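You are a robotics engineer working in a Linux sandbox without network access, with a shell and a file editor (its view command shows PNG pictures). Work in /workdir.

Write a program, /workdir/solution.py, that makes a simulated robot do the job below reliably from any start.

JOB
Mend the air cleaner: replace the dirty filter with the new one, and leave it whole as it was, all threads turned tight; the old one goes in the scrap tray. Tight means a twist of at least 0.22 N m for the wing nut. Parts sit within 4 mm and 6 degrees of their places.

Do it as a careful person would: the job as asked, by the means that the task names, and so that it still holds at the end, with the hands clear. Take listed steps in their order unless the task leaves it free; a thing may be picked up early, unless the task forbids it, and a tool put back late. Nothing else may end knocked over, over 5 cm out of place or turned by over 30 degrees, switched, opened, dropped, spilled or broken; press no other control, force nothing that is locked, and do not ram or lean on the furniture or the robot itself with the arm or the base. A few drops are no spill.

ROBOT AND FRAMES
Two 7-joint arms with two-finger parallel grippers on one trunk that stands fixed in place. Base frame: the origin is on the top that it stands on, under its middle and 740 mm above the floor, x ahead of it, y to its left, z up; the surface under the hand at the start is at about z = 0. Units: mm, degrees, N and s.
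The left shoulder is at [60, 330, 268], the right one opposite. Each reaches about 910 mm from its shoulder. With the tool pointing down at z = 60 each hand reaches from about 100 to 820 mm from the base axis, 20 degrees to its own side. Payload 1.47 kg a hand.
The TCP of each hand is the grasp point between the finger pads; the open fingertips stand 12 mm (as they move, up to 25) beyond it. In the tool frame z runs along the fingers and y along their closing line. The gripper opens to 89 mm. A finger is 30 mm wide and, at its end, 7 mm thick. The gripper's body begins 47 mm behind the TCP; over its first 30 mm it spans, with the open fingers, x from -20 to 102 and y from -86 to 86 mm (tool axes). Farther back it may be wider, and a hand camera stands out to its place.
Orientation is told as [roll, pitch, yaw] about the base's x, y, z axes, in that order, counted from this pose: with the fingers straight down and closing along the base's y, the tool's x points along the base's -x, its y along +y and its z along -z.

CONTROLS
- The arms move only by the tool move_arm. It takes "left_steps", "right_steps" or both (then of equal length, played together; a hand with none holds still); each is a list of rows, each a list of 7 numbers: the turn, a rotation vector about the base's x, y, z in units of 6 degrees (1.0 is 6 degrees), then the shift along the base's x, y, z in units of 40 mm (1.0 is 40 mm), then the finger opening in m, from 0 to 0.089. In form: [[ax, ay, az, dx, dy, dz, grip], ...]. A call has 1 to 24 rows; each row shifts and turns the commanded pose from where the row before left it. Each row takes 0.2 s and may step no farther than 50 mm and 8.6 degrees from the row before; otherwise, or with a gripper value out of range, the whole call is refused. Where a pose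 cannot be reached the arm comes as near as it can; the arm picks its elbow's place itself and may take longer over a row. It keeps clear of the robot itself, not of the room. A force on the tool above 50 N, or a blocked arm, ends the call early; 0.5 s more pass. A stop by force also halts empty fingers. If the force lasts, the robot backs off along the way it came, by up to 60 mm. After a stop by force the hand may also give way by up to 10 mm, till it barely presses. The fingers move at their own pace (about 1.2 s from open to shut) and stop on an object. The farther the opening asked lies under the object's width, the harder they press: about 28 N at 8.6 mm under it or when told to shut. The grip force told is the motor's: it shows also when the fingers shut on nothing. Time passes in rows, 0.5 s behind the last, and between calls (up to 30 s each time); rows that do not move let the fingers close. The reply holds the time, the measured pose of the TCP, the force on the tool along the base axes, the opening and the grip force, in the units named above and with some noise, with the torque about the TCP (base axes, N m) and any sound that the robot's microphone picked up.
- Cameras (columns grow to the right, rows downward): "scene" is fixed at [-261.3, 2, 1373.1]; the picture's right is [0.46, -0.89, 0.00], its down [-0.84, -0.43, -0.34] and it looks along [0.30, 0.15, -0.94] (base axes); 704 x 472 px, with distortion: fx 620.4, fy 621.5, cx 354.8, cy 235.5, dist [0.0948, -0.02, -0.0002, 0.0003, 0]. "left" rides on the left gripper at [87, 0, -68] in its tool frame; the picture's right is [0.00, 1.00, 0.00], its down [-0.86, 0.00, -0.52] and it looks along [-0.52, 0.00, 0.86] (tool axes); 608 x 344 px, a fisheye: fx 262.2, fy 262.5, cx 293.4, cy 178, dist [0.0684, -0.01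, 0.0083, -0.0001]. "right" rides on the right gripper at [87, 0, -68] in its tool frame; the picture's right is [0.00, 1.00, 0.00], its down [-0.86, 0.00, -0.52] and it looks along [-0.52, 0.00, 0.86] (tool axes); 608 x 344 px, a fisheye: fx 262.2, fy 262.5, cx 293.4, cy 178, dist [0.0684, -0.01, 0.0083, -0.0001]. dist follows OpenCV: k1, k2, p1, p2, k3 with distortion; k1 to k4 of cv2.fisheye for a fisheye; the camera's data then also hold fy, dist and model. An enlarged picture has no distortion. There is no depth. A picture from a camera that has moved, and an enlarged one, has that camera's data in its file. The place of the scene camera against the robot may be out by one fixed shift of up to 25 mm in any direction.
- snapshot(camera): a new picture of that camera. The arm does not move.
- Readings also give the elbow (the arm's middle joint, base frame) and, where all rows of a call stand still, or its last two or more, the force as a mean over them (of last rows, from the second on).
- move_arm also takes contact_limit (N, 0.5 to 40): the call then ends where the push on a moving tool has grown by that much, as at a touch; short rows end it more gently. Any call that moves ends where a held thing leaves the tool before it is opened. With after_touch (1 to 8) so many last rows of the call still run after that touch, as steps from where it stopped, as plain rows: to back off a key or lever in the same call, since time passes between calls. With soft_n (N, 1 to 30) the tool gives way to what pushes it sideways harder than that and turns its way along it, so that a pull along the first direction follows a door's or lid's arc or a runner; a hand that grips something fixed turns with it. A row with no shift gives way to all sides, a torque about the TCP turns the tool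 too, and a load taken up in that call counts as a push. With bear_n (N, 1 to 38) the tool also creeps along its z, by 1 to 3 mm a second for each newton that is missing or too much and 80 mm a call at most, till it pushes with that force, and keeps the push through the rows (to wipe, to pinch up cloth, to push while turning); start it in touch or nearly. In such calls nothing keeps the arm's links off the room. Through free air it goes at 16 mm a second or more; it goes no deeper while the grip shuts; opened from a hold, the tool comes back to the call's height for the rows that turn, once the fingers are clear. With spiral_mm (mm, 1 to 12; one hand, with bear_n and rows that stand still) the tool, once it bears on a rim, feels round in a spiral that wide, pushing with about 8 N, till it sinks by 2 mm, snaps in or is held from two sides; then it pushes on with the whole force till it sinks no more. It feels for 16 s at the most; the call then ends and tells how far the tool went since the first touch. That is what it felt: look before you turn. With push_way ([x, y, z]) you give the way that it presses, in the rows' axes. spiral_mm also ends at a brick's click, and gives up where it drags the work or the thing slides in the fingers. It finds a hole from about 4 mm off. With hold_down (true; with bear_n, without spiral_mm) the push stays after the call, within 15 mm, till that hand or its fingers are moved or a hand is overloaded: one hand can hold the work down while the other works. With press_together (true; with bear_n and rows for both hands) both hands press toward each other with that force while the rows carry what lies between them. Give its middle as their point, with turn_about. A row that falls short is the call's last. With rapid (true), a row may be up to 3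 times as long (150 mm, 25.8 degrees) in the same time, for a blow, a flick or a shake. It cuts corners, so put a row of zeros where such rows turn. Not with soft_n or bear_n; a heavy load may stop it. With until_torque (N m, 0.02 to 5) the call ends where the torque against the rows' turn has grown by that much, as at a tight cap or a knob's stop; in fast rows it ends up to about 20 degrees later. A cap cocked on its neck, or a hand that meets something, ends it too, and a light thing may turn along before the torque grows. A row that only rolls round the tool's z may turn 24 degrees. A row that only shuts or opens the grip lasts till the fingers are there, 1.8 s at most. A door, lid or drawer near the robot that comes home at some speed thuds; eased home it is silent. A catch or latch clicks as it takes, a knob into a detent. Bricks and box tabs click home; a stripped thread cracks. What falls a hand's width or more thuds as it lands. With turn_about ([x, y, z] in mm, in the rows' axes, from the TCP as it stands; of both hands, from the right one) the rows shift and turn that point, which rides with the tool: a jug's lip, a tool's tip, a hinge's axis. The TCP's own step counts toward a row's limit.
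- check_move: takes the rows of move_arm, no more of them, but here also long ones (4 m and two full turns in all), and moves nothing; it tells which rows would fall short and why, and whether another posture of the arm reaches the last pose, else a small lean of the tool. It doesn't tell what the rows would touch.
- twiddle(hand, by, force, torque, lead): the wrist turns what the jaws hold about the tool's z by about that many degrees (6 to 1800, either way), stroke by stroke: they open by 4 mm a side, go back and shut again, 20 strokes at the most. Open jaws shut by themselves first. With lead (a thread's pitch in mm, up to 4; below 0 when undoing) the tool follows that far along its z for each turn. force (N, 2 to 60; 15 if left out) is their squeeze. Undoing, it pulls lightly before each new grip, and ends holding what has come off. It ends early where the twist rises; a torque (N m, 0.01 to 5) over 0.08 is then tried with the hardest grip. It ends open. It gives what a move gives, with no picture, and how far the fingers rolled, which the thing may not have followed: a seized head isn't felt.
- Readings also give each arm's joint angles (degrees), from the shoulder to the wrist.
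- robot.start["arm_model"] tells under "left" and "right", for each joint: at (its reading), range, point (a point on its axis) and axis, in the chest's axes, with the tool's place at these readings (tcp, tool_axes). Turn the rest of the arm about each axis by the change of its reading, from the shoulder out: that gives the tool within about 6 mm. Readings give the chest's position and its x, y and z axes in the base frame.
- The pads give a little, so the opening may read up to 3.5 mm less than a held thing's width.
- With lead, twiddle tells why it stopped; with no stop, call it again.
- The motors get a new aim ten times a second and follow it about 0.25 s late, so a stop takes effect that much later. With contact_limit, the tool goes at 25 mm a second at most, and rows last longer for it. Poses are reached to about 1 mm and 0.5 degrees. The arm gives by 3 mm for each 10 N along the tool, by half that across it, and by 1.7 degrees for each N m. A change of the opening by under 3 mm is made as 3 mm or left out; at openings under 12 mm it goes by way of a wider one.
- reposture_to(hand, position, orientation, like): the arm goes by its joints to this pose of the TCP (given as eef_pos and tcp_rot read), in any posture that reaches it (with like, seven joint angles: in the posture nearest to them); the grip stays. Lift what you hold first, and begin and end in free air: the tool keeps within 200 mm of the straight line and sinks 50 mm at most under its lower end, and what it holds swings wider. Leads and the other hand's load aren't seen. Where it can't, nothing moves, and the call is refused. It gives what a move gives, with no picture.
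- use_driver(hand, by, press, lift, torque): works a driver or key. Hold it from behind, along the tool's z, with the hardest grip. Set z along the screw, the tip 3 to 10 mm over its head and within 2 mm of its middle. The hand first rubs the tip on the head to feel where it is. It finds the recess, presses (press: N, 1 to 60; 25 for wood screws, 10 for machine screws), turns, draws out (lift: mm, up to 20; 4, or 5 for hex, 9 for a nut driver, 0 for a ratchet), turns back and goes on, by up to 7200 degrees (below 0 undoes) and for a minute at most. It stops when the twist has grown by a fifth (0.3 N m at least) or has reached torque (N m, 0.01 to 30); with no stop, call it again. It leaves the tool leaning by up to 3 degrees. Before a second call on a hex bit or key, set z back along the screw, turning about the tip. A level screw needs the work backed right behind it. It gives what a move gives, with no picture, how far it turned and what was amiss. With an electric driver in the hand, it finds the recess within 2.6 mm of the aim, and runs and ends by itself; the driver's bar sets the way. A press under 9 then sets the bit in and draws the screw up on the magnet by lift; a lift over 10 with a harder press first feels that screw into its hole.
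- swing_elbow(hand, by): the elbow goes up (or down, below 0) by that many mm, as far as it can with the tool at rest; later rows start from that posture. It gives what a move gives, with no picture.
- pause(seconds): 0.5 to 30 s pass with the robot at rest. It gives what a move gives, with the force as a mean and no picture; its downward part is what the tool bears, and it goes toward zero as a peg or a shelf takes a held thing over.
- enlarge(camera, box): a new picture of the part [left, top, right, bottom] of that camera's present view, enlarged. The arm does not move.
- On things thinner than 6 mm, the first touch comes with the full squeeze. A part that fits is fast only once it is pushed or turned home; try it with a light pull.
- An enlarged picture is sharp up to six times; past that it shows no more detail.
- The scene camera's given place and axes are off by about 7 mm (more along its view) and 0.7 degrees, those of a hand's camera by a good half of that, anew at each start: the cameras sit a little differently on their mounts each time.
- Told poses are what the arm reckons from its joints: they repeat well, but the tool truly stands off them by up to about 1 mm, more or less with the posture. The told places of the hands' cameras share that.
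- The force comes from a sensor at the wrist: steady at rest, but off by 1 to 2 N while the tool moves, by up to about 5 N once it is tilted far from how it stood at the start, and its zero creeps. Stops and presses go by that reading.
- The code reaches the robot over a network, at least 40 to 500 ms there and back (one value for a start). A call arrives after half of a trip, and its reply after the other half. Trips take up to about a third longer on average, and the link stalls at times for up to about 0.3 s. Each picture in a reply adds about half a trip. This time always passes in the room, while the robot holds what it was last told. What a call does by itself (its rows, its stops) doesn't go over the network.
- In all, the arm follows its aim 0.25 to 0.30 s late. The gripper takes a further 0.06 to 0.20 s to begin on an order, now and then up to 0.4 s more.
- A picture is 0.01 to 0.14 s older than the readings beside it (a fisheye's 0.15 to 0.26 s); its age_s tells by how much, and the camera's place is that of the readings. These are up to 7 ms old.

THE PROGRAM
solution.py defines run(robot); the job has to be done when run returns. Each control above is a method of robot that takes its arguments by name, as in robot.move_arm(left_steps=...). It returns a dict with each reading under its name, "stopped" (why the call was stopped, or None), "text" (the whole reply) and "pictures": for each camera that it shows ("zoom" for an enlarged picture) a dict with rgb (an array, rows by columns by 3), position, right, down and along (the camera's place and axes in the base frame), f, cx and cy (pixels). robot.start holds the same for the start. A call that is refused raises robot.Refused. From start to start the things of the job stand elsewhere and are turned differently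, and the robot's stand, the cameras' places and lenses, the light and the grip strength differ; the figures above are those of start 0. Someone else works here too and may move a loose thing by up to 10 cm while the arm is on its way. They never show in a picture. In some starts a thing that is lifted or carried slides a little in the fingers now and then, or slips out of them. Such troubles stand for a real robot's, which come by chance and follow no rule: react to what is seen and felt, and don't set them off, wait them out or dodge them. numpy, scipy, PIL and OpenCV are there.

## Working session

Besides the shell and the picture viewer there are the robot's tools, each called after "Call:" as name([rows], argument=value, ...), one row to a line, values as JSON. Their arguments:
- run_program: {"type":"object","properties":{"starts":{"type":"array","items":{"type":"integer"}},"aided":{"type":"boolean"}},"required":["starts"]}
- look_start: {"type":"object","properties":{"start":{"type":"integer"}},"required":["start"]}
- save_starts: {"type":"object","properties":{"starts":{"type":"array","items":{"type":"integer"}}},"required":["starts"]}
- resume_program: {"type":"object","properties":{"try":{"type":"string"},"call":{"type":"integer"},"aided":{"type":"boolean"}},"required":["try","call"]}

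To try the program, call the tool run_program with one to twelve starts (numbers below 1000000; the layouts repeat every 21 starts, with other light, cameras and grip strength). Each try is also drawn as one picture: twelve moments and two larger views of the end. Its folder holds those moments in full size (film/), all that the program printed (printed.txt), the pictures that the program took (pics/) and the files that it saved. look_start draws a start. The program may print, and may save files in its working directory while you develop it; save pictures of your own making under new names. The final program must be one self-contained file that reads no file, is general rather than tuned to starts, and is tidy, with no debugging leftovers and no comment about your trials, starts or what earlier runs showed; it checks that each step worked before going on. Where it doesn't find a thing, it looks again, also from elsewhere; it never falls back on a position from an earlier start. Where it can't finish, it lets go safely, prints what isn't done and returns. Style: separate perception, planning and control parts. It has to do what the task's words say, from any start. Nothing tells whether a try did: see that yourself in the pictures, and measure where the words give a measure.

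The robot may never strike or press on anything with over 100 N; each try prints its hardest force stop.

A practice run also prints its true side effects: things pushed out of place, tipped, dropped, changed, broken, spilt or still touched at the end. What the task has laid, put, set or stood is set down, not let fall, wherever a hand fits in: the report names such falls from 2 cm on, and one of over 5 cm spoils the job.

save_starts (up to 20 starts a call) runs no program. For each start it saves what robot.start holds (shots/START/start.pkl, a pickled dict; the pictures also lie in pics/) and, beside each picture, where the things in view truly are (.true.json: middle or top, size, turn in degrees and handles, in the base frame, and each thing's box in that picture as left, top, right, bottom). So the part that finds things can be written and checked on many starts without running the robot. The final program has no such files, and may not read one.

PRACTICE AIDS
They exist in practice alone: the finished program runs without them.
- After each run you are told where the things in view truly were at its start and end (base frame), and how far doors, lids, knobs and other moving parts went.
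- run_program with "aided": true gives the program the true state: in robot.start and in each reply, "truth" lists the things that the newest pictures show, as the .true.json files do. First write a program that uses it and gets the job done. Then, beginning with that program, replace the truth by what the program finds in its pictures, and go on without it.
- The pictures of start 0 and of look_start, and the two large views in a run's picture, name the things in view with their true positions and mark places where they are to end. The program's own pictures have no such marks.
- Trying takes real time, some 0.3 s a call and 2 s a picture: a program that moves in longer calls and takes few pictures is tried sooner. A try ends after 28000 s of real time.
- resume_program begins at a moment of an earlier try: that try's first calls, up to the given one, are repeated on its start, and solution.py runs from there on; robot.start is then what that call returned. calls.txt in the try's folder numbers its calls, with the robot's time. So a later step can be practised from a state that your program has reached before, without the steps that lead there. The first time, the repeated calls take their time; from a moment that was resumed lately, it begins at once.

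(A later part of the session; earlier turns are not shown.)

```bash
cd /workdir; ls; ls dev runs; wc -l src/*; cat dev/mk.sh; cat dev/lg.sh
```

```text
dev
pics
runs
shots
solution.py
src
start0
dev:
ba.py
ba2.py
ba3.pkl
ba3.py
ba4.py
ba5.py
cam.py
e1.py
e10.py
e11.py
e12.py
e13.py
e14.py
e15.py
e16.py
e2.py
e3.py
e4.py
e5.py
e6.py
e7.py
e8.py
e9.py
ed.py
hooks.py
hough.py
kin.py
lg.sh
lib0.py
m.py
mk.sh
scenes0.png
scenes1.png
scenes2.png
scenes3.png
t.py
t1.py
t2.py
t3.py
t4.py
t5.py
t6.py
t7.py
t8.py
tab.py
v.png
v1.png
v2.png
v3.png
v4.png
x1.py
x2.py
x3.py

runs:
003_start0
004_start0
005_start0
006_start0
007_start0
008_start0
009_start0
010_start0
011_start0
012_start0
013_start0
014_start0
015_start0
016_start0
017_start0
018_start0
019_start0
020_start0
021_start0
021_start1
022_start0
022_start1
023_start1
023_start2
023_start3
023_start4
023_start5
023_start6
024_start10
024_start11
024_start12
024_start13
024_start14
024_start15
024_start16
024_start17
024_start18
024_start7
024_start8
024_start9
025_start13
025_start19
025_start20
  107 src/a_geometry.py
  143 src/b_shapes.py
  348 src/c_vision.py
  229 src/d_planning.py
  178 src/e_control.py
  226 src/f_skills.py
  275 src/g_job.py
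 1506 total
#!/bin/bash
cd /workdir; cat src/*.py > solution.py; [ "$1" = final ] || cat dev/hooks.py >> solution.py; [ -n "$2" ] && cat $2 >> solution.py; python3 -c "import solution" && wc -l solution.py
#!/bin/bash
# lg.sh RUN_START pattern before after
grep -v "aim-pose" /workdir/runs/$1/log.txt | grep -B${3:-0} -A${4:-0} -E "$2" | sed -E 's/ q\[[^]]*\]//; s/\([0-9.]+s\)//; s/  +/ /g; s/the commanded pose is now the measured one//; s/contact_limit/cl/; s/examine/ex/' | cut -c1-${5:-200}
```

```bash
cd /workdir; cat src/a_geometry.py src/b_shapes.py
```

```text
"""Change the filter of an air cleaner with a two-armed robot.

The right hand undoes the wing nut, lays nut, washer and lid on the table and puts the
dirty filter in the scrap tray.  The left hand seats the new filter.  The right hand then
rebuilds the cleaner and tightens the nut.  Every part is found with the hand cameras just
before it is taken, watched while it is carried and measured again once it is let go.

Units are mm, degrees, N and N m; places are in the robot's base frame.
"""
import itertools

import cv2
import numpy as np
from scipy.optimize import least_squares
from scipy.spatial.transform import Rotation

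# ======================================================================================
# Geometry
# ======================================================================================

UP = np.array([0.0, 0.0, 1.0])
FINGERS_DOWN = np.diag([-1.0, 1.0, -1.0])


def turn(vector):
    """Rotation matrix of a rotation vector in degrees."""
    return Rotation.from_rotvec(np.asarray(vector, float), degrees=True).as_matrix()


def turn_vector(matrix):
    return Rotation.from_matrix(matrix).as_rotvec(degrees=True)


def turn_between(a, b):
    """The shortest rotation that takes unit vector a to unit vector b."""
    axis = np.cross(a, b)
    sine = np.linalg.norm(axis)
    return turn(axis / max(sine, 1e-9) * np.degrees(np.arctan2(sine, a @ b)))


def wrap(angle, period=360.0):
    return (angle + period / 2) % period - period / 2


def heading(vector):
    return np.degrees(np.arctan2(vector[1], vector[0]))


def toward(angle):
    return np.array([np.cos(np.radians(angle)), np.sin(np.radians(angle)), 0.0])


def apart(a, b):
    """Distance between two places as seen from above."""
    return float(np.hypot(a[0] - b[0], a[1] - b[1]))


class Pose:
    """A rigid placement: position p and rotation matrix r."""

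    def __init__(self, p, r=np.eye(3)):
        self.p, self.r = np.array(p, float), np.array(r, float)

    def __matmul__(self, other):
        return Pose(self.apply(other.p), self.r @ other.r)

    def apply(self, points):
        return np.asarray(points, float) @ self.r.T + self.p

    def local(self, points):
        return (np.asarray(points, float) - self.p) @ self.r

    def inverse(self):
        return Pose(-self.p @ self.r, self.r.T)

    def nudged(self, step):
        """Shifted by step[:3] and turned about its own origin by step[3:]."""
        return Pose(self.p + step[:3], turn(step[3:]) @ self.r)

    def raised(self, height):
        return Pose(self.p + height * UP, self.r)

    def at_height(self, z):
        return self.raised(z - self.p[2])

    @property
    def axis(self):
        return self.r[:, 2]

    @property
    def yaw(self):
        """The heading of x once the tilt is taken out."""
        return heading(turn_between(self.axis, UP) @ self.r[:, 0])

    @property
    def tilt(self):
        return float(np.degrees(np.arccos(np.clip(self.r[2, 2], -1, 1))))


def upright(place, yaw=0.0):
    return Pose(place, turn(yaw * UP))


def tool_down(place, yaw):
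    return Pose(place, turn(yaw * UP) @ FINGERS_DOWN)


# ======================================================================================
# Perception: what the things look like
# ======================================================================================

class Shape:
    """A thing in its own frame, with the origin under its middle.

    lines are its sharp edges, skin is a cloud of points over its surface, and solid tells
    which points it hides.  colour bounds log(red/green) and log(green/blue) at the patch
    points, counted from the table's colour so that the light and the camera's cast drop
    out.  period is the turn after which it looks the same, or None if it is round.  falls
    lists the ways it may lie after a fall, each as a tilt about x and a roll about its own z.
    """

    def __init__(self, name, lines, skin, solid=None, patch=None, colour=None, period=None, falls=()):
        self.name, self.skin, self.solid = name, skin, solid
        self.patch, self.colour, self.period = patch, colour, period
        self.attitudes = [turn(yaw * UP) for yaw in np.arange(0, period or 15, 15)]
        self.attitudes += [turn(yaw * UP) @ turn([tilt, 0, 0]) @ turn(roll * UP) for tilt, roll in falls
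                           for yaw in np.linspace(0, 360, int(24 * np.sin(np.radians(tilt))) + 2)[1:]]
        spacing = sum(length_along(line)[-1] for line in lines) / 600
        points, ahead = (np.vstack([spread(line, spacing, 24, lead) for line in lines]) for lead in (0.01, 0.02))
        self.points, self.tangents = points, (ahead - points) / 0.01
        self.radius = float(np.hypot(points[:, 0], points[:, 1]).max())
        self.height = float(points[:, 2].max())
        self.small = self.radius < 30

    def middle(self, pose):
        return pose.apply(UP * self.height / 2)


def length_along(line):
    return np.r_[0, np.cumsum(np.linalg.norm(np.diff(line, axis=0), axis=1))]


def spread(line, spacing, least=2, lead=0.0):
    """Points at even steps along a polyline."""
    along = length_along(line)
    marks = np.linspace(0, along[-1], max(int(along[-1] / spacing), least), endpoint=False) + lead
    return np.column_stack([np.interp(marks, along, column) for column in np.transpose(line)])


def ring(radius, z, count=180):
    angles = np.linspace(0, 2 * np.pi, count + 1)
    return np.column_stack([radius * np.cos(angles), radius * np.sin(angles), np.full(count + 1, z)])


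def grid(half, step, first=(1, 0, 0), second=(0, 1, 0)):
    """Points that fill a square, or a box of half sizes (a, b), spanned by two directions."""
    a, b = (np.arange(-(size // step), size // step + 1) * step for size in np.broadcast_to(half, 2))
    return (a[:, None, None] * np.asarray(first, float) + b[:, None] * np.asarray(second, float)).reshape(-1, 3)


def region(polygon, per_mm=5):
    """A test of whether points (a, b) lie in a polygon of the positive quadrant."""
    corners = np.round(np.array(polygon) * per_mm).astype(np.int32) + 1
    mask = np.zeros(corners.max(axis=0)[::-1] + 2, np.uint8)
    mask = cv2.erode(cv2.fillPoly(mask, [corners], 1), np.ones((3, 3), np.uint8)) > 0

    def inside(a, b):
        rows = np.clip(b * per_mm + 1.5, 0, mask.shape[0] - 1).astype(int)
        return mask[rows, np.clip(a * per_mm + 1.5, 0, mask.shape[1] - 1).astype(int)]
    return inside


def lathe(profile):
    """The skin and the solid of a body turned from a closed profile of (radius, height)."""
    inside = region(profile)
    circles = [*profile, *spread([*profile, profile[0]], 4)]
    skin = np.vstack([ring(radius, z, int(1.6 * radius) + 4) for radius, z in circles])
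    return skin, lambda p: inside(np.hypot(p[..., 0], p[..., 1]), p[..., 2])


def make_pan():
    profile = [(0, 0), (0, STUD_TOP), (3, STUD_TOP), (3, 25), (42.5, 25), (42.5, 15), (92.5, 15), (92.5, 59),
               (95.5, 59), (95.5, 0)]
    return Shape("pan", [ring(92.5, 59), ring(95.5, 59)], *lathe(profile))


def make_filter(name, colour):
    rings = [ring(r, z) for r, z in ((70, 50), (47.5, 50), (70, 46), (47.5, 46), (70, 0))]
    return Shape(name, rings, *lathe([(47.5, 0), (70, 0), (70, 50), (47.5, 50)]), ring(59, 50, 16), colour,
                 falls=[(tilt, 0) for tilt in range(11, 60, 11)])


def make_lid():
    edges = [(4, 31), (22, 31), (24, 29), (77.2, 14), (96.8, 13), (99.8, 9.5), (99.8, 0)]
    profile = edges[:3] + [(24, 13), (96.8, 13), (99.8, 9.5), (99.8, 0), (4, 0)]
    return Shape("lid", [ring(r, z) for r, z in edges], *lathe(profile), ring(60, 14, 16),
                 ((-0.5, -0.1), (-0.7, -0.18)), falls=[(tilt, 0) for tilt in range(9, 50, 9)])


def make_washer():
    edges = [(3.5, 7.4), (5, 9), (13.75, 8.7), (13.9, 0)]
    profile = [(3.5, 0), (3.5, 7.4), (5, 9), (13.5, 9), (13.9, 8.4), (13.9, 0)]
    return Shape("washer", [ring(r, z) for r, z in edges], *lathe(profile), ring(9.5, 9, 8),
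                 ((0.3, 2.0), (-0.2, 0.5)), falls=[(25, 0), (50, 0), (90, 0)])


def make_nut():
    """The wings stand along x."""
    wing = np.array([(7.6, 2.7), (12, 3.4), (22.2, 11.9), (22.7, 13), (22.75, 21.6), (21, 23.8),
                     (15.2, 23.9), (6, 11.8)])
    lines = [ring(3.3, 12), ring(7.5, 12), ring(7.8, 0.3)]
    for side in (-1, 1):
        lines += [np.column_stack([side * wing[:, 0], np.full(len(wing), y), wing[:, 1]]) for y in (-1.9, 1.9)]
    in_wing, (_, in_hub) = region(wing), lathe([(3.35, 0), (7.7, 0), (7.5, 12), (3.35, 12)])

    def solid(p):
        return in_hub(p) | (np.abs(p[..., 1]) < 1.8) & in_wing(np.abs(p[..., 0]), p[..., 2])
    return Shape("wing nut", lines, np.vstack([spread(line, 2) for line in lines]), solid, period=180,
                 falls=[(90, -15), (90, 0), (90, 15)])


def make_tray():
    corner = ring(15, 40, 40)
    rim = np.vstack([corner[10 * k:10 * k + 11] + toward(45 + 90 * k) * 90 * np.sqrt(2) for k in range(4)])
    outline = np.vstack([rim, rim[:1]])
    skin = np.vstack([spread(outline, 3), spread(outline * [0.96, 0.96, 1], 3), grid(96, 4) + TRAY_FLOOR * UP])
    return Shape("scrap tray", [outline], skin, None, rim[::3] * [0.88, 0.88, 0.6],
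                 ((0.25, 2.0), (-0.6, 0.0)), period=90)


def make_leaflet():
    """A card folded like a roof; the printed side looks along -x."""
    face = np.array([(-96, -210, 0), (-96, 210, 0), (53, 210, 263), (53, -210, 263), (-96, -210, 0)], float)
    skin = grid((96, 212), 4)
    skin[:, 2] = np.interp(skin[:, 0], [-96, 53, 96], [0, 263, 0])
    border = [(149 * k - 96, y, 263 * k) for k in (0.05, 0.35, 0.65) for y in (-195, -100, 0, 100, 195)]
    return Shape("leaflet", [face], skin, None, np.array(border), ((-0.4, -0.05), (-0.6, -0.12)), period=360)


STUD_TOP = 105.0
TRAY_FLOOR = 4.0
NEW_FILTER = make_filter("new filter", ((0.3, 2.0), (0.1, 3.0)))
DIRTY_FILTER = make_filter("dirty filter", ((-0.12, 0.28), (-0.3, 0.25)))
PAN, LID, WASHER, NUT = make_pan(), make_lid(), make_washer(), make_nut()
TRAY, LEAFLET = make_tray(), make_leaflet()

# Height of each part's underside in the whole cleaner.
SEAT = {NEW_FILTER: 15.0, DIRTY_FILTER: 15.0, LID: 55.2, WASHER: 86.0, NUT: 94.9}
```

```bash
cd /workdir; cat src/c_vision.py
```

```text
# ======================================================================================
# Perception: pictures and model fitting
# ======================================================================================

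def fingertip_reach(gap):
    """How far the fingertips stand beyond the TCP at an opening."""
    return float(np.interp(gap, [0, 20, 40, 60, 89], [24.3, 25.2, 24.1, 21.1, 12.0]))


class Lens:
    """The mapping from a camera's own frame to a picture's pixels."""

    def __init__(self, picture):
        self.focal = np.array([picture["f"], picture.get("fy", picture["f"])])
        self.centre = np.array([picture["cx"], picture["cy"]])
        self.fisheye = picture["dist"] if picture.get("model") == "fisheye" else None
        self.size = np.array(np.shape(picture["rgb"])[1::-1])

    def project(self, local):
        if self.fisheye is None:
            return self.centre + self.focal * local[..., :2] / np.maximum(local[..., 2:], 1e-3)
        off_axis = np.maximum(np.hypot(local[..., 0], local[..., 1]), 1e-9)
        angle = np.minimum(np.arctan2(off_axis, local[..., 2]), 1.5)
        bent = angle * np.polyval([*self.fisheye[::-1], 1.0], angle ** 2)
        return self.centre + self.focal * local[..., :2] * (bent / off_axis)[..., None]

    def shows(self, pixels):
        inside = np.all((pixels > 3) & (pixels < self.size - 4), axis=-1)
        if self.fisheye is not None:
            inside &= np.linalg.norm((pixels - self.centre) / self.focal, axis=-1) < 1.1
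        return inside


def told_pose(picture):
    axes = np.column_stack([picture["right"], picture["down"], picture["along"]])
    return Pose(picture["position"], Rotation.from_matrix(axes).as_matrix())


class Camera:
    """A hand camera with what is learned about it: its error on the mount, the table's colour."""

    def __init__(self, picture, tool):
        self.lens, self.mount = Lens(picture), tool.inverse() @ told_pose(picture)
        self.correction = Pose(np.zeros(3))
        self.calibrated = False
        self.table_colour = np.array([0.2, 0.35])

    @property
    def height_errors(self):
        """By how much things may seem too high or too low."""
        return (0,) if self.calibrated else range(-30, 31, 6)

    def box_around(self, point, half, tool):
        """The part of the picture that shows half mm round a point, or None if that is most of it."""
        local = (tool @ self.mount @ self.correction).local(point)
        radius = max(self.lens.focal[0] * np.arctan(half / np.linalg.norm(local)), 45)
        if radius > 150:
            return None
        middle = np.clip(self.lens.project(local), radius, self.lens.size - 1 - radius)
        return [int(edge) for edge in (*middle - radius, *middle + radius)]

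    def learn_table_colour(self, views):
        """Take the middle one of the wooden tones in the views."""
        chroma = np.vstack([view.chroma[::3, ::3].reshape(-1, 2) for view in views])
        wooden = np.all((chroma > [0.0, 0.2]) & (chroma < [0.45, 0.65]), axis=1)
        if wooden.mean() > 0.03:
            self.table_colour = np.median(chroma[wooden], axis=0)

    def calibrate(self, shape, guess, views):
        """Find the error on the mount from views of a level thing at a known height.

        Gives the thing's pose, or None and no change if the views do not agree on one.
        """
        before, step = self.correction, np.zeros(6)
        sightings = [examine(shape, guess, view, 45) for view in views]
        for _ in range(3):
            seen = [view.pose.local(sighting.pose.p) for view, sighting in zip(views, sightings)]

            def misses(unknowns):
                correction, place = Pose(np.zeros(3)).nudged(unknowns[:6]), [*unknowns[6:], guess.p[2]]
                gaps = [(view.told @ correction).apply(point) - place for view, point in zip(views, seen)]
                return np.r_[np.ravel(gaps), 0.2 * unknowns[:6] / [5, 5, 10, 0.5, 0.5, 0.5]]
            solution = least_squares(misses, np.r_[step, guess.p[:2]])
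            step, guess = solution.x[:6], upright([*solution.x[6:], guess.p[2]])
            self.correction = Pose(np.zeros(3)).nudged(step)
            sightings = [fit(shape, guess, view, LEVEL) for view in views]
        self.calibrated = all(sighting.quality > SURE and np.linalg.norm(sighting.pose.p - guess.p) < 1.5
                              for sighting in sightings)
        if not self.calibrated:
            self.correction = before
        return guess if self.calibrated else None


class View:
    """A picture, with the camera and the hand as they stood when it was taken."""

    DIRECTIONS = 8
    SIGHT_STEPS = np.r_[0.8:12:0.8, 12:60:2, 60:200:5]

    def __init__(self, picture, camera, tool, gap):
        self.camera, self.tool, self.gap = camera, tool, gap
        self.lens, self.told = Lens(picture), told_pose(picture)
        rgb = cv2.GaussianBlur(np.asarray(picture["rgb"], np.float32), (0, 0), 1.0)
        self.image = 150 * ((rgb + 4) / np.percentile(rgb + 4, 70)) ** 0.7
        self.chroma = -np.diff(np.log(rgb + 4), axis=2)
        self._edge_distance = None

    @property
    def pose(self):
        return self.told @ self.camera.correction

    def project(self, points):
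        return self.lens.project(self.pose.local(points))

    def pixels_per_mm(self, point):
        return self.lens.focal[0] / np.linalg.norm(point - self.pose.p)

    def index(self, pixels):
        cells = np.clip(pixels + 0.5, 0, self.lens.size - 1).astype(int)
        return cells[..., 1], cells[..., 0]

    def has_colour(self, points, bounds):
        pixels = self.project(points)
        chroma = self.chroma[self.index(pixels)] - self.camera.table_colour
        low, high = np.transpose(bounds)
        return np.all((chroma > low) & (chroma < high), axis=-1) & self.lens.shows(pixels)

    def in_fingers(self, points):
        x, y, z = np.moveaxis(self.tool.local(points), -1, 0)
        behind_pad = np.abs(y) - self.gap / 2
        return ((np.abs(x) < 16) & (z < fingertip_reach(self.gap) + 0.5)
                & (behind_pad > -0.3) & (behind_pad < 10 + 0.4 * np.maximum(25 - z, 0)))

    def visible_edges(self, shape, pose, fingers=True):
        """The edge points of a placed shape that the camera can see, and their directions."""
        points = pose.apply(shape.points)
        sight = self.pose.p - points
        sight /= np.linalg.norm(sight, axis=1, keepdims=True)
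        rays = points[:, None] + sight[:, None] * self.SIGHT_STEPS[:, None]
        hidden = shape.solid(pose.local(rays)) if shape.solid else np.zeros(rays.shape[:2], bool)
        if fingers:
            hidden |= self.in_fingers(rays)
        seen = ~hidden.any(axis=1)
        return shape.points[seen], shape.tangents[seen]

    def outline(self, points, tangents):
        """Pixels of edge points and the unit normals of the edges there."""
        pixels = self.project(points)
        normals = (self.project(points + 0.1 * tangents) - pixels)[..., ::-1] * [1, -1]
        return pixels, normals / np.maximum(np.linalg.norm(normals, axis=-1, keepdims=True), 1e-9)

    def edges_near(self, pixels, normals, sigma):
        """For each pixel, the way along its normal to the nearby edges and how sure that is."""
        span = np.arange(-int(2.5 * sigma + 3), int(2.5 * sigma + 4), dtype=float)
        profiles = 0
        for aside in (-1.5, 0, 1.5):
            start = pixels + aside * normals[:, ::-1] * [1, -1]
            across = (start[:, None] + span[:, None] * normals[:, None]).astype(np.float32)
            profiles = profiles + cv2.remap(self.image, across, None, cv2.INTER_LINEAR,
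                                            borderMode=cv2.BORDER_REPLICATE) / 3
        slope = np.linalg.norm(profiles[:, 2:] - profiles[:, :-2], axis=-1) / 2
        before, here, after = slope[:, :-2], slope[:, 1:-1], slope[:, 2:]
        peak = (here > before) & (here >= after)
        offsets = span[2:-2] + peak * 0.5 * (before - after) / np.minimum(before - 2 * here + after, -1e-6)
        votes = peak * here ** 2 / (here ** 2 + 9.0) * np.exp(-0.5 * (offsets / sigma) ** 2)
        total = votes.sum(axis=1) * self.lens.shows(pixels)
        return (votes * offsets).sum(axis=1) / (votes.sum(axis=1) + 1e-9), total

    def edge_distance(self, pixels, normals):
        """Pixels from each point to the nearest edge that runs about the same way."""
        if self._edge_distance is None:
            across, down = (cv2.Sobel(self.image, -1, *order) for order in ((1, 0), (0, 1)))
            strongest = np.argmax(across ** 2 + down ** 2, axis=2)[..., None]
            across, down = (np.take_along_axis(g, strongest, 2)[..., 0] for g in (across, down))
            edges = cv2.Canny(across.astype(np.int16), down.astype(np.int16), 16, 32, L2gradient=True) > 0
            way = np.degrees(np.arctan2(down, across))
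            self._edge_distance = np.stack([
                cv2.distanceTransform(np.uint8(~(edges & (np.abs(wrap(way - angle, 180)) < 22))), cv2.DIST_L2, 3)
                for angle in np.arange(0, 180, 180 / self.DIRECTIONS)])
        direction = np.round(np.arctan2(normals[..., 1], normals[..., 0]) / np.pi * self.DIRECTIONS)
        return self._edge_distance[(direction.astype(int) % self.DIRECTIONS, *self.index(pixels))]


class Sighting:
    """A fitted pose; quality is the share of the shape's visible edges that the picture bears out."""

    def __init__(self, pose, quality):
        self.pose, self.quality = pose, quality


# How far a fit may move a pose: shift along x, y, z and turn about x, y, z.
RESTING = np.array([30, 30, 0.02, 0.02, 0.02, 30])
LEVEL = np.array([30, 30, 30, 0.02, 0.02, 30])
FREE = np.array([30, 30, 30, 15, 15, 15])
ON_SOMETHING = np.array([30, 30, 1, 3, 3, 15])

# Qualities from which a sighting is worth a closer look, is believed, and needs no bettering.
LIKELY, SURE, GOOD = 0.3, 0.42, 0.6


def borne_out(hits, normals):
    """The share of edge points that are hits; edges of all directions must add to it, so no stripes pass."""
    def breadth(weights):
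        x, y = normals[..., 0], normals[..., 1]
        return (weights * x * x).sum(-1) * (weights * y * y).sum(-1) - (weights * x * y).sum(-1) ** 2
    return np.sqrt(np.maximum(breadth(hits), 0) / np.maximum(breadth(1), 1e-9))


def fit(shape, pose, view, freedom, reach=4.0):
    """Pull a shape onto the picture's edges, from a pose that is right to about reach pixels."""
    step, quality = np.zeros(6), 0.0
    for round_, sigma in enumerate(np.r_[np.geomspace(max(reach, 1.5), 1.3, 9), 1.3, 1.3]):
        now = pose.nudged(step)
        if round_ % 4 == 0:
            points, tangents = view.visible_edges(shape, now)
            if len(points) < 20:
                break
        pixels, normals = view.outline(now.apply(points), tangents @ now.r.T)
        offsets, votes = view.edges_near(pixels, normals, sigma)
        quality = borne_out(np.minimum(votes, 1), normals) / max(view.lens.shows(pixels).mean(), 0.7)
        slopes = np.column_stack([
            ((view.project(pose.nudged(step + 0.01 * unit).apply(points)) - pixels) * normals).sum(axis=1) / 0.01
            for unit in np.eye(6)])
        weighted = slopes.T * (votes / (votes + 0.25)) / (2 * sigma) ** 2
        step += np.linalg.solve(weighted @ slopes + np.diag(freedom ** -2.0),
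                                weighted @ offsets - step / freedom ** 2)
    found = pose.nudged(step)
    return Sighting(found, quality * colour_share(shape, view, found.apply))


def colour_share(shape, view, place):
    """A factor up to 1 for how well the colour fits; place puts the patch points in the room."""
    if shape.colour is None:
        return 1.0
    return np.clip(view.has_colour(place(shape.patch), shape.colour).mean(axis=-1) / 0.5, 0.1, 1)


def search(shape, view, placings, step, freedom, keep=5):
    """Try each (pose, shifts step mm apart), fit the likeliest; gives sightings, best first."""
    guesses = []
    for pose, shifts in placings:
        shifts = shifts[view.lens.shows(view.project(shape.middle(pose) + shifts))]
        if not len(shifts):
            continue
        centre = Pose(pose.p + shifts.mean(axis=0), pose.r)
        points, tangents = view.visible_edges(shape, centre, fingers=False)
        pick = np.linspace(0, len(points) - 1, 70).astype(int)
        pixels, normals = view.outline(pose.apply(points[pick]) + shifts[:, None], tangents[pick] @ pose.r.T)
        slack = max(step * view.pixels_per_mm(centre.p), 2.5)
        hits = np.clip(1 - view.edge_distance(pixels, normals) / slack, 0, 1)
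        scores = borne_out(np.where(view.lens.shows(pixels), hits, 0.1), normals)
        scores *= colour_share(shape, view, lambda patch: pose.apply(patch) + shifts[:, None])
        for _ in range(3):
            best = int(np.argmax(scores))
            guesses.append((scores[best], Pose(pose.p + shifts[best], pose.r), slack))
            scores[np.linalg.norm(shifts - shifts[best], axis=1) < 2.5 * step] = -1
    guesses.sort(key=lambda guess: -guess[0])
    return best_first(fit(shape, pose, view, freedom, slack) for _, pose, slack in guesses[:keep])


def best_first(sightings):
    return sorted(sightings, key=lambda sighting: -sighting.quality)


def polish(shape, sighting, view):
    """Shake a poor fit loose from the wrong edges."""
    random, scale = np.random.default_rng(0), np.r_[[0.05 * shape.radius + 0.5] * 3, 5, 5, 5]
    for _ in range(25):
        if sighting.quality > GOOD:
            break
        shaken = fit(shape, sighting.pose.nudged(random.normal(size=6) * scale), view, FREE, 9)
        sighting = best_first([sighting, shaken])[0]
    return sighting


def turned(shape, pose, step):
    """The pose turned about its own axis in steps, through all that the shape can show."""
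    return [pose @ upright(np.zeros(3), yaw) for yaw in np.arange(0, shape.period or step, step)]


def level_if_it_fits(shape, sighting, view):
    """Fit tilt and height too, and keep the tilt only where the picture insists on it."""
    free = polish(shape, fit(shape, sighting.pose, view, FREE, 5), view)
    starts = (shape.middle(free.pose) - UP * shape.height / 2, sighting.pose.p)
    level = best_first(fit(shape, upright(start, free.pose.yaw), view, LEVEL) for start in starts)[0]
    insists = free.pose.tilt > (4 if shape.small else 1.5) and free.quality > level.quality + 0.05
    return free if insists else level


def slid_onto(pose, view, point, normal, most=3.0):
    """The pose moved along the line of sight, where a picture is least sure, onto a plane close by."""
    sight = (pose.p - view.pose.p) / np.linalg.norm(pose.p - view.pose.p)
    way = normal @ (point - pose.p) / (normal @ sight)
    return Pose(pose.p + way * sight, pose.r) if abs(way) < most else pose


def examine(shape, guess, view, half=14):
    """The best sighting of a thing that lies within half mm of a guess."""
    step = max(shape.radius / 30, 1.5)
    placings = [(pose.raised(height), grid(half, step))
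                for pose in turned(shape, guess, 10) for height in view.camera.height_errors]
    sightings = search(shape, view, placings, step, LEVEL if guess.tilt < 4 else FREE)
    return level_if_it_fits(shape, sightings[0], view) if sightings else Sighting(guess, 0.0)


def examine_held(shape, guess, view):
    """The best sighting of a thing in the fingers, where it may have slid or swung between the pads."""
    across, closing, along = view.tool.r.T
    pads = view.tool.apply(15 * UP)
    swings = [Pose(pads + turn(angle * closing) @ (guess.p - pads), turn(angle * closing) @ guess.r)
              for angle in (0, -10, 10, -20, 20)]
    sightings = search(shape, view, [(pose, grid(12, 1.5, across, along)) for pose in swings], 1.5, FREE)
    best = level_if_it_fits(shape, best_first([fit(shape, guess, view, FREE, 6), *sightings])[0], view)
    if shape.small:
        best.pose = slid_onto(best.pose, view, guess.p, across)
    return best


def sweep(shape, view, spot, reliefs):
    """Sightings, best first, of a thing that may lie any way round on one of some reliefs near a spot."""
    step = 3 if shape.small else 5
    places, placings = grid(125, step) + spot * [1, 1, 0], []
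    for attitude, relief in itertools.product(shape.attitudes, reliefs):
        pose = Pose(-attitude @ UP * shape.height / 2, attitude)
        feet = pose.apply(shape.skin[::len(shape.skin) // 150 + 1])
        heights = (relief(feet + places[:, None]) - feet[:, 2]).max(axis=1)
        placings.append((pose, (places + heights[:, None] * UP)[heights < 1.5 * STUD_TOP]))
    distinct = []
    for sighting in search(shape, view, placings, step, ON_SOMETHING, keep=40):
        if len(distinct) < 3 and all(apart(sighting.pose.p, other.pose.p) > 25 for other in distinct):
            distinct.append(sighting)
    if not shape.small:
        distinct = [level_if_it_fits(shape, sighting, view) for sighting in distinct]
    return best_first(distinct)


def survey_for(shape, views, z, step, yaws=(0,)):
    """Sightings of a thing that stands at height z anywhere before the robot, rated by all the views."""
    placings = [(upright([0, 0, z], yaw), grid((290, 520), step) + [320, 170, 0]) for yaw in yaws]
    freedom = RESTING if views[0].camera.calibrated else LEVEL
    sightings = [sighting for view in views for sighting in search(shape, view, placings, step, freedom)[:2]]
    for sighting in sightings:
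        qualities = [fit(shape, sighting.pose, view, freedom, 6).quality for view in views
                     if view.lens.shows(view.project(sighting.pose.apply(shape.points))).mean() > 0.6]
        sighting.quality = sum(qualities) / (len(qualities) + 0.4)
    return best_first(sighting for sighting in sightings if sighting.quality > LIKELY)
```

```bash
cd /workdir; cat src/d_planning.py src/e_control.py
```

```text
# ======================================================================================
# Planning
# ======================================================================================

class Arm:
    """The reach of one arm, in polar terms about its base.

    A polar pose is (azimuth, radius, z, twist, lean about x, lean about y).  The twist is
    the hand's turn against the arm, 0 with the camera on the far side.
    """

    AZIMUTH, RADIUS, Z, TWIST = range(4)
    NEAREST, FARTHEST, MOST_TWIST = 200.0, 780.0, 165.0

    def __init__(self, readings, side):
        model = readings["arm_model"][side]
        chest = Pose(readings["chest position"], np.transpose(readings["chest axes"]))
        self.zero, self.limits = np.array(model["at"]), np.transpose(model["range"])
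        self.pivots, self.axes = chest.apply(model["point"]), model["axis"] @ chest.r.T
        self.tool = chest @ Pose(model["tcp"], Rotation.from_matrix(np.transpose(model["tool_axes"])).as_matrix())
        self.base = self.pivots[0] * [1, 1, 0]

    def forward(self, joints):
        pose = self.tool
        for pivot, rotation in zip(self.pivots[::-1], turn(self.axes * (joints - self.zero)[:, None])[::-1]):
            pose = Pose(pivot - rotation @ pivot, rotation) @ pose
        return pose

    def posture(self, pose, swivel=0.0):
        """Joint angles for a pose with the elbow up and the upper arm swivelled by so much."""
        azimuth, _, _, twist = self.polar(pose)[:4]
        sign = np.sign(self.axes[0, 2])
        seed = np.clip([sign * azimuth, -10, swivel, 130, 0, 55, -sign * twist], *self.limits * 0.99)

        def misses(joints):
            reached = self.forward(joints)
            return np.r_[reached.p - pose.p, 5 * turn_vector(reached.r @ pose.r.T), joints[2] - swivel]
        return least_squares(misses, seed, bounds=self.limits, max_nfev=40).x

    def polar(self, pose):
        lean = turn_between(-UP, pose.axis)
        azimuth = heading(pose.p - self.base)
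        twist = wrap(heading(lean.T @ pose.r[:, 0]) - azimuth)
        return np.array([azimuth, apart(pose.p, self.base), pose.p[2], twist, *turn_vector(lean)[:2]])

    def pose(self, azimuth, radius, z, twist, lean_x=0.0, lean_y=0.0):
        down = tool_down(self.base + radius * toward(azimuth) + z * UP, twist + azimuth - 180)
        return down.nudged(np.r_[0, 0, 0, lean_x, lean_y, 0])


class Grip:
    """A way to take a part: the opening before, the gap after, and where the TCP stands in its frame.

    A small part that has toppled is pinched at the height given as pinch, with the fingers down.
    """

    def __init__(self, opening, gap, height, pinch=None, radius=0.0, yaws=range(0, 360, 10)):
        self.opening, self.gap, self.height, self.pinch = opening, gap, height, pinch
        self.local = [tool_down(side * toward(yaw + 90) + height * UP, yaw) for yaw in yaws for side in {radius, -radius}]

    def tools(self, pose):
        """The tool poses for a part that lies so."""
        along_axis = [pose @ tool for tool in self.local]
        if self.pinch is None or pose.tilt < 12:
            return [tool for tool in along_axis if pose.tilt < 55]
        place = pose.apply(self.pinch * UP) + (fingertip_reach(self.gap) - 6.7) * UP + 7 * pose.axis * [1, 1, 0]
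        return [tool_down(place, heading(tool.r[:, 1]) - 90) for tool in along_axis
                if abs(tool.r[2, 1]) < 0.35 and tool.r[2, 0] < 0.4]


FILTER_WALL = Grip(35, 24, 54, radius=57.5)
NUT_TIPS, NUT_FLATS = Grip(58, 45.8, 27.5, 17.3, yaws=(90, 270)), Grip(58, 14.5, 28.5, 10, yaws=(0, 180))
GRIPS = {NEW_FILTER: [FILTER_WALL], DIRTY_FILTER: [FILTER_WALL], LID: [Grip(62, 48, 42.5)],
         WASHER: [Grip(42, 25.8, 27, 4.5)], NUT: [NUT_TIPS, NUT_FLATS, Grip(28, 14.5, 28.5, 10, yaws=(0, 180))]}
MOST_LEAN = 70.0


def standing(part, hold, place, yaw):
    """The tool pose that stands a held part on a place, as upright as the hand can lean for it."""
    tool = turn(yaw * UP) @ hold.r.T
    lean = turn_vector(turn_between(-UP, tool[:, 2]))
    attitude = turn(lean * (MOST_LEAN / max(np.linalg.norm(lean), MOST_LEAN) - 1)) @ turn(yaw * UP)
    return Pose(place - (part.skin @ attitude[2]).min() * UP, attitude) @ hold.inverse()


def bulk(gap, load=None, hold=None):
    """Points over the underside of the hand and of what it holds, in the tool's frame."""
    tip = fingertip_reach(gap)
    finger = [(0, 0), (7, 0), (12, 17), (17, 42), (28, 54), (42, 63)]
    parts = [[(x, side * (gap / 2 + out), tip - back) for x in (-15, -5, 5, 15) for side in (-1, 1) for out, back in finger],
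             grid((42, 21), 10.5) + [60, 0, -47], grid((20, 70), 10) - 60 * UP, ring(55, -77, 30), ring(80, -170, 40)]
    if load is not None:
        disc = grid(load.radius, 12)
        disc = np.vstack([disc[np.linalg.norm(disc, axis=1) < load.radius], ring(load.radius, 0, 48)])
        parts += [hold.apply(disc), hold.apply(disc + load.height * UP)]
    return np.vstack(parts)


class Layout:
    """What is known to stand where, and where the table was seen bare."""

    CELL, CORNER, SIZE = 2.0, np.array([-300.0, -700.0]), (600, 850)
    POST_RADIUS = 68.0

    def __init__(self, posts):
        self.posts = np.array(posts)
        self.things, self.traces = {}, {}
        self.floor = grid((450, 750), 10) + [300, 150, 0]
        self.bare = np.zeros(len(self.floor), bool)
        self.far_corner = np.full(2, np.inf)

    def lose(self, shape):
        """Stop counting on a thing's place, but keep it as the spot to search from."""
        if shape in self.things:
            self.traces[shape] = self.things.pop(shape).p

    def note_bare(self, view):
        self.bare |= view.has_colour(self.floor, ((-0.08, 0.08), (-0.1, 0.1)))
        table = self.floor[self.room() > 25]
        if len(table):
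            self.far_corner = table[:, :2].max(axis=0)

    def room(self):
        """For each floor point, the radius of the bare table round it."""
        bare = cv2.medianBlur(np.uint8(self.bare).reshape(91, 151), 3)
        return 10 * cv2.distanceTransform(np.pad(bare, 1), cv2.DIST_L2, 5)[1:-1, 1:-1].ravel()

    def relief(self, margin, without=None):
        """A function that gives the height of the tallest thing within margin of points."""
        def cells(points):
            index = np.clip((points[..., :2] - self.CORNER) / self.CELL + 0.5, 0, np.subtract(self.SIZE, 1))
            return tuple(np.moveaxis(index.astype(int), -1, 0))
        heights = np.zeros(self.SIZE, np.float32)
        for shape, pose in self.things.items():
            if shape is not without:
                skin = pose.apply(shape.skin)
                np.maximum.at(heights, cells(skin), skin[:, 2])
        width = 2 * int(round(margin / self.CELL)) + 1
        heights = cv2.dilate(heights, cv2.getStructuringElement(cv2.MORPH_ELLIPSE, (width, width)))
        return lambda points: heights[cells(points)]

    def on_stud(self, pose):
        return PAN in self.things and apart(pose.p, self.things[PAN].p) < 3 and pose.tilt < 10 and pose.p[2] < STUD_TOP

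    def rested(self, part, pose, view):
        """A small part's sighting, made surer by knowing what it must rest on."""
        if not part.small:
            return pose
        if self.on_stud(pose):
            return slid_onto(pose, view, self.things[PAN].p, view.tool.r[:, 0])
        skin = pose.apply(part.skin)
        return slid_onto(pose, view, pose.raised((self.relief(2, part)(skin) - skin[:, 2]).max()).p, UP)

    def crowding(self, points):
        """How far points come too near the robot's posts, or pass the table's far sides, where a wall may be."""
        nearest = np.linalg.norm(points[:, None, :2] - self.posts[:, :2], axis=-1).min()
        return max(self.POST_RADIUS + 15 - nearest, (points[:, :2] - self.far_corner).max(), 0)


def best_tool_pose(arm, layout, poses, body, now, without=None):
    """Of some tool poses, the one that leaves the hand most room and is easiest to reach, or None."""
    polar = np.array([arm.polar(pose) for pose in poses])
    radius, twist = polar[:, Arm.RADIUS], polar[:, Arm.TWIST]
    points = np.array([pose.apply(body) for pose in poses])
    cost = (0.03 * np.abs(radius - 380) + np.maximum(245 - radius, 0) + 0.03 * np.abs(twist - arm.polar(now)[Arm.TWIST])
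            + 0.3 * np.maximum(np.abs(twist) - 105, 0)
            + np.linalg.norm(polar[:, 4:], axis=1) * (0.2 + np.abs(twist) / 90)
            + [2 * layout.crowding(cloud) for cloud in points])
    for margin, price in ((2, 1000), (6, 60), (14, 20), (28, 6)):
        cost += price * np.any(layout.relief(margin, without)(points) > points[..., 2] + 1, axis=1)
    cost += 1000 * ((radius < Arm.NEAREST) | (radius > Arm.FARTHEST) | (np.abs(twist) > Arm.MOST_TWIST))
    return poses[int(np.argmin(cost))] if cost.min() < 1000 else None


def lowest_clear(pose, body, relief):
    """The lowest TCP height over a pose's place at which the body stays above the relief."""
    points = pose.apply(body)
    return pose.p[2] + float((relief(points) - points[:, 2]).max())


def polar_ways(first, last):
    """Smooth ways from one polar pose to another: the direct one and some that bend inward."""
    change = np.abs(last - first)
    for lead, bend in [(0.5, 0)] + [(lead, bend) for lead in (0, 0.5, 1) for bend in (-360, -240, -120)]:
        if -bend > 12 * change[Arm.AZIMUTH]:
            continue
        control = (first + last) / 2
        control[Arm.AZIMUTH] = first[Arm.AZIMUTH] + lead * (last - first)[Arm.AZIMUTH]
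        control[Arm.RADIUS] += bend
        count = max(change[Arm.AZIMUTH] / 3, (change[Arm.RADIUS] - bend) / 20, change[Arm.TWIST:].max() / 6)
        share = np.linspace(0, 1, int(count) + 2)[:, None]
        way = (1 - share) ** 2 * first + 2 * share * (1 - share) * control + share ** 2 * last
        if way[:, Arm.RADIUS].min() > min(first[Arm.RADIUS], last[Arm.RADIUS], 240) - 1:
            yield way, -0.03 * bend


def plan_route(arm, layout, start, goal, body, headroom):
    """Poses that swing the hand about its base to a goal, no higher than it takes to clear everything."""
    reliefs, routes = [(layout.relief(16), 0), (layout.relief(6), 45)], []
    for way, detour in polar_ways(arm.polar(start), arm.polar(goal)):
        poses = [arm.pose(*polar) for polar in way]
        along = length_along(np.array([pose.p[:2] for pose in poses]))
        cost = detour + 0.08 * along[-1] + 5 * max(layout.crowding(pose.apply(body)) for pose in poses)
        for relief, price in reliefs:
            needed = np.array([lowest_clear(pose, body, relief) + headroom for pose in poses])
            needed[[0, -1]] = np.maximum(needed[[0, -1]], [start.p[2], goal.p[2]])
            heights = np.maximum((needed - np.abs(along[:, None] - along)).max(axis=1), min(start.p[2], goal.p[2]))
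            routes.append((cost + price + (heights.mean() + heights.max()) / 2, poses, heights))
    _, poses, heights = min(routes, key=lambda route: route[0])
    return [pose.at_height(z) for pose, z in zip(poses, heights)] + [goal]


def choose_parking(arm, layout, work, parts):
    """Roomy places on the bare table for some parts, the biggest first; None if there are none."""
    floor, room, places = layout.floor, layout.room(), {}
    radius = np.linalg.norm(floor - arm.base, axis=1)
    way = np.linalg.norm(floor - work, axis=1)
    for margin in (40, 70, 100):
        room = np.where(layout.relief(margin)(floor) > 0.8 * margin + 30, np.minimum(room, margin), room)
    for part in sorted(parts, key=lambda shape: -shape.radius):
        spare = np.where((radius > 260) & (radius < 620), room - part.radius, -1)
        best = int(np.argmax(np.minimum(spare, 55) - 0.02 * way))
        if spare[best] < 0:
            return None
        places[part] = floor[best]
        room = np.minimum(room, np.linalg.norm(floor - floor[best], axis=1) - part.radius)
    return places


# ======================================================================================
# Control: one hand
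# ======================================================================================

class Setback(Exception):
    """A step went wrong in a way that another try may mend."""


class Failure(Exception):
    """The job cannot be finished."""


class Link:
    """The robot's controls and its latest readings."""

    def __init__(self, robot):
        self.robot, self.readings = robot, dict(robot.start)

    def call(self, control, **arguments):
        try:
            reply = getattr(self.robot, control)(**arguments)
        except self.robot.Refused as reason:
            raise Setback(f"the robot refused {control}: {reason}") from reason
        self.readings.update(reply)
        return reply


class Hand:
    """An arm with its gripper and camera.

    aim is the pose last commanded, load the part in the fingers, grip the way it was taken
    and hold its pose in the tool's frame.
    """

    ROWS_PER_CALL = 24
    GIVE = np.array([0.15, 0.15, 0.3])

    def __init__(self, link, side):
        self.link, self.side = link, side
        self.arm = Arm(link.readings, side)
        self.camera = Camera(link.readings["pictures"][side], self.pose)
        self.aim, self.opening = self.pose, 0.0 if self.reading("gripper_force") > 10 else self.gap
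        self.load = self.grip = self.hold = None
        self.idle_force = np.zeros(3)

    def reading(self, name):
        return self.link.readings[f"{self.side}_{name}"]

    @property
    def pose(self):
        turned_by = Rotation.from_euler("xyz", self.reading("tcp_rot"), degrees=True).as_matrix()
        return Pose(self.reading("eef_pos"), turned_by @ FINGERS_DOWN)

    @property
    def gap(self):
        return self.reading("finger_gap")

    @property
    def twist(self):
        return self.arm.polar(self.aim)[Arm.TWIST]

    @property
    def body(self):
        return bulk(self.gap, self.load, self.hold)

    @property
    def load_pose(self):
        return self.pose @ self.hold

    @property
    def holds_squarely(self):
        return self.grip is GRIPS[self.load][0] and self.hold.tilt > 174

    def play(self, steps, **options):
        """Run steps of (shift, turn), one to a row; tells whether the robot ended them early."""
        for first in range(0, len(steps), self.ROWS_PER_CALL):
            batch = np.array(steps[first:first + self.ROWS_PER_CALL], float)
            rows = np.column_stack([batch[:, 3:] / 6, batch[:, :3] / 40, np.full(len(batch), self.opening / 1000)])
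            stopped = self.link.call("move_arm", **{f"{self.side}_steps": rows.tolist()}, **options)["stopped"]
            for step in batch:
                self.aim = self.aim.nudged(step)
            if stopped and "contact_limit" in options:
                way = batch[0, :3] / np.linalg.norm(batch[0, :3])
                self.aim = Pose(self.aim.p + way * (way @ (self.pose.p - self.aim.p)), self.aim.r)
            elif stopped or "bear_n" in options:
                self.aim = self.pose
            if self.load is not None and self.gap < self.grip.gap - 12:
                raise Setback(f"the {self.load.name} left the fingers")
            if stopped:
                return True
        return False

    def follow(self, poses, step=35.0, **options):
        steps, start = [], self.aim
        for goal in poses:
            change = np.r_[goal.p - start.p, turn_vector(goal.r @ start.r.T)]
            rows = max(np.linalg.norm(change[:3]) / step, np.linalg.norm(change[3:]) / 8)
            if np.abs(change).max() > 0.05:
                steps += [change / np.ceil(rows)] * int(np.ceil(rows))
                start = goal
        return self.play(steps, **options)

    def move(self, *poses, step=35.0):
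        """Go through some poses in free air."""
        stopped = self.follow(poses, step)
        astray = self.aim.inverse() @ self.pose
        if np.linalg.norm(astray.p) > 1.0 or np.linalg.norm(turn_vector(astray.r)) > 0.8:
            self.aim = self.pose
        if stopped or np.linalg.norm(self.pose.p - poses[-1].p) > 6:
            raise Setback(f"the {self.side} hand did not get where it was sent")

    def feel(self, goal, step=1.5, force=3.0):
        """Go slowly toward a pose; tells whether a touch ended the way."""
        return self.follow([goal], step, contact_limit=force)

    def settle(self, goal):
        """Come down to a pose from just above, steering out what the joints' friction leaves."""
        self.move(goal.raised(9), step=15)
        for gain in (0, 0.5, 0.5):
            self.play([np.r_[gain * (goal.p - self.pose.p)[:2], -3, 0, 0, 0]])

    def roll(self, angle, rate=22.5, **options):
        """Turn about the fingers' direction, anticlockwise from above for a positive angle."""
        rows = max(int(np.ceil(abs(angle) / rate)), 1)
        return self.play([np.r_[0, 0, 0, -self.aim.axis * angle / rows]] * rows, **options)

    def stand(self, rows=3, **options):
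        return self.play([np.zeros(6)] * rows, **options)

    def push(self):
        """The mean force on the resting tool, counted from what it bore in free air."""
        self.stand()
        return np.array(self.reading("contact_force")) - self.idle_force

    def ease(self):
        """Give way to what pushes the tool until hardly any force is left."""
        for _ in range(3):
            force = self.push()
            if np.linalg.norm(force) < 1.5:
                break
            self.play([np.r_[force * self.GIVE, 0, 0, 0]])

    def set_opening(self, opening):
        if abs(opening - self.opening) > 1:
            self.opening = opening
            self.stand(1)

    def let_go(self):
        self.load = self.hold = None
        self.set_opening(self.grip.opening)

    def straighten(self, slack=35.0):
        """Bring a swivelled elbow back up, in hops short enough for the tool to stay near its place."""
        for _ in range(8):
            swivel = self.reading("joint angles")[2]
            if abs(swivel) < slack:
                return
            slack, pose = 12.0, self.aim
            like = self.arm.posture(pose, swivel - np.clip(swivel, -25, 25))
            angles = Rotation.from_matrix(pose.r @ FINGERS_DOWN).as_euler("xyz", degrees=True)
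            try:
                self.link.call("reposture_to", hand=self.side, position=pose.p.tolist(),
                               orientation=angles.tolist(), like=like.tolist())
            except Setback:
                return

    def look(self, point=None, half=None):
        """A view from the hand's camera, enlarged round a point if one is given."""
        self.link.call("pause", seconds=0.5)
        self.idle_force = np.array(self.reading("contact_force"))
        box = None if point is None else self.camera.box_around(point, half, self.pose)
        if box is None:
            picture = self.link.call("snapshot", camera=self.side)["pictures"][self.side]
        else:
            picture = self.link.call("enlarge", camera=self.side, box=box)["pictures"]["zoom"]
        return View(picture, self.camera, self.pose, self.gap)
```

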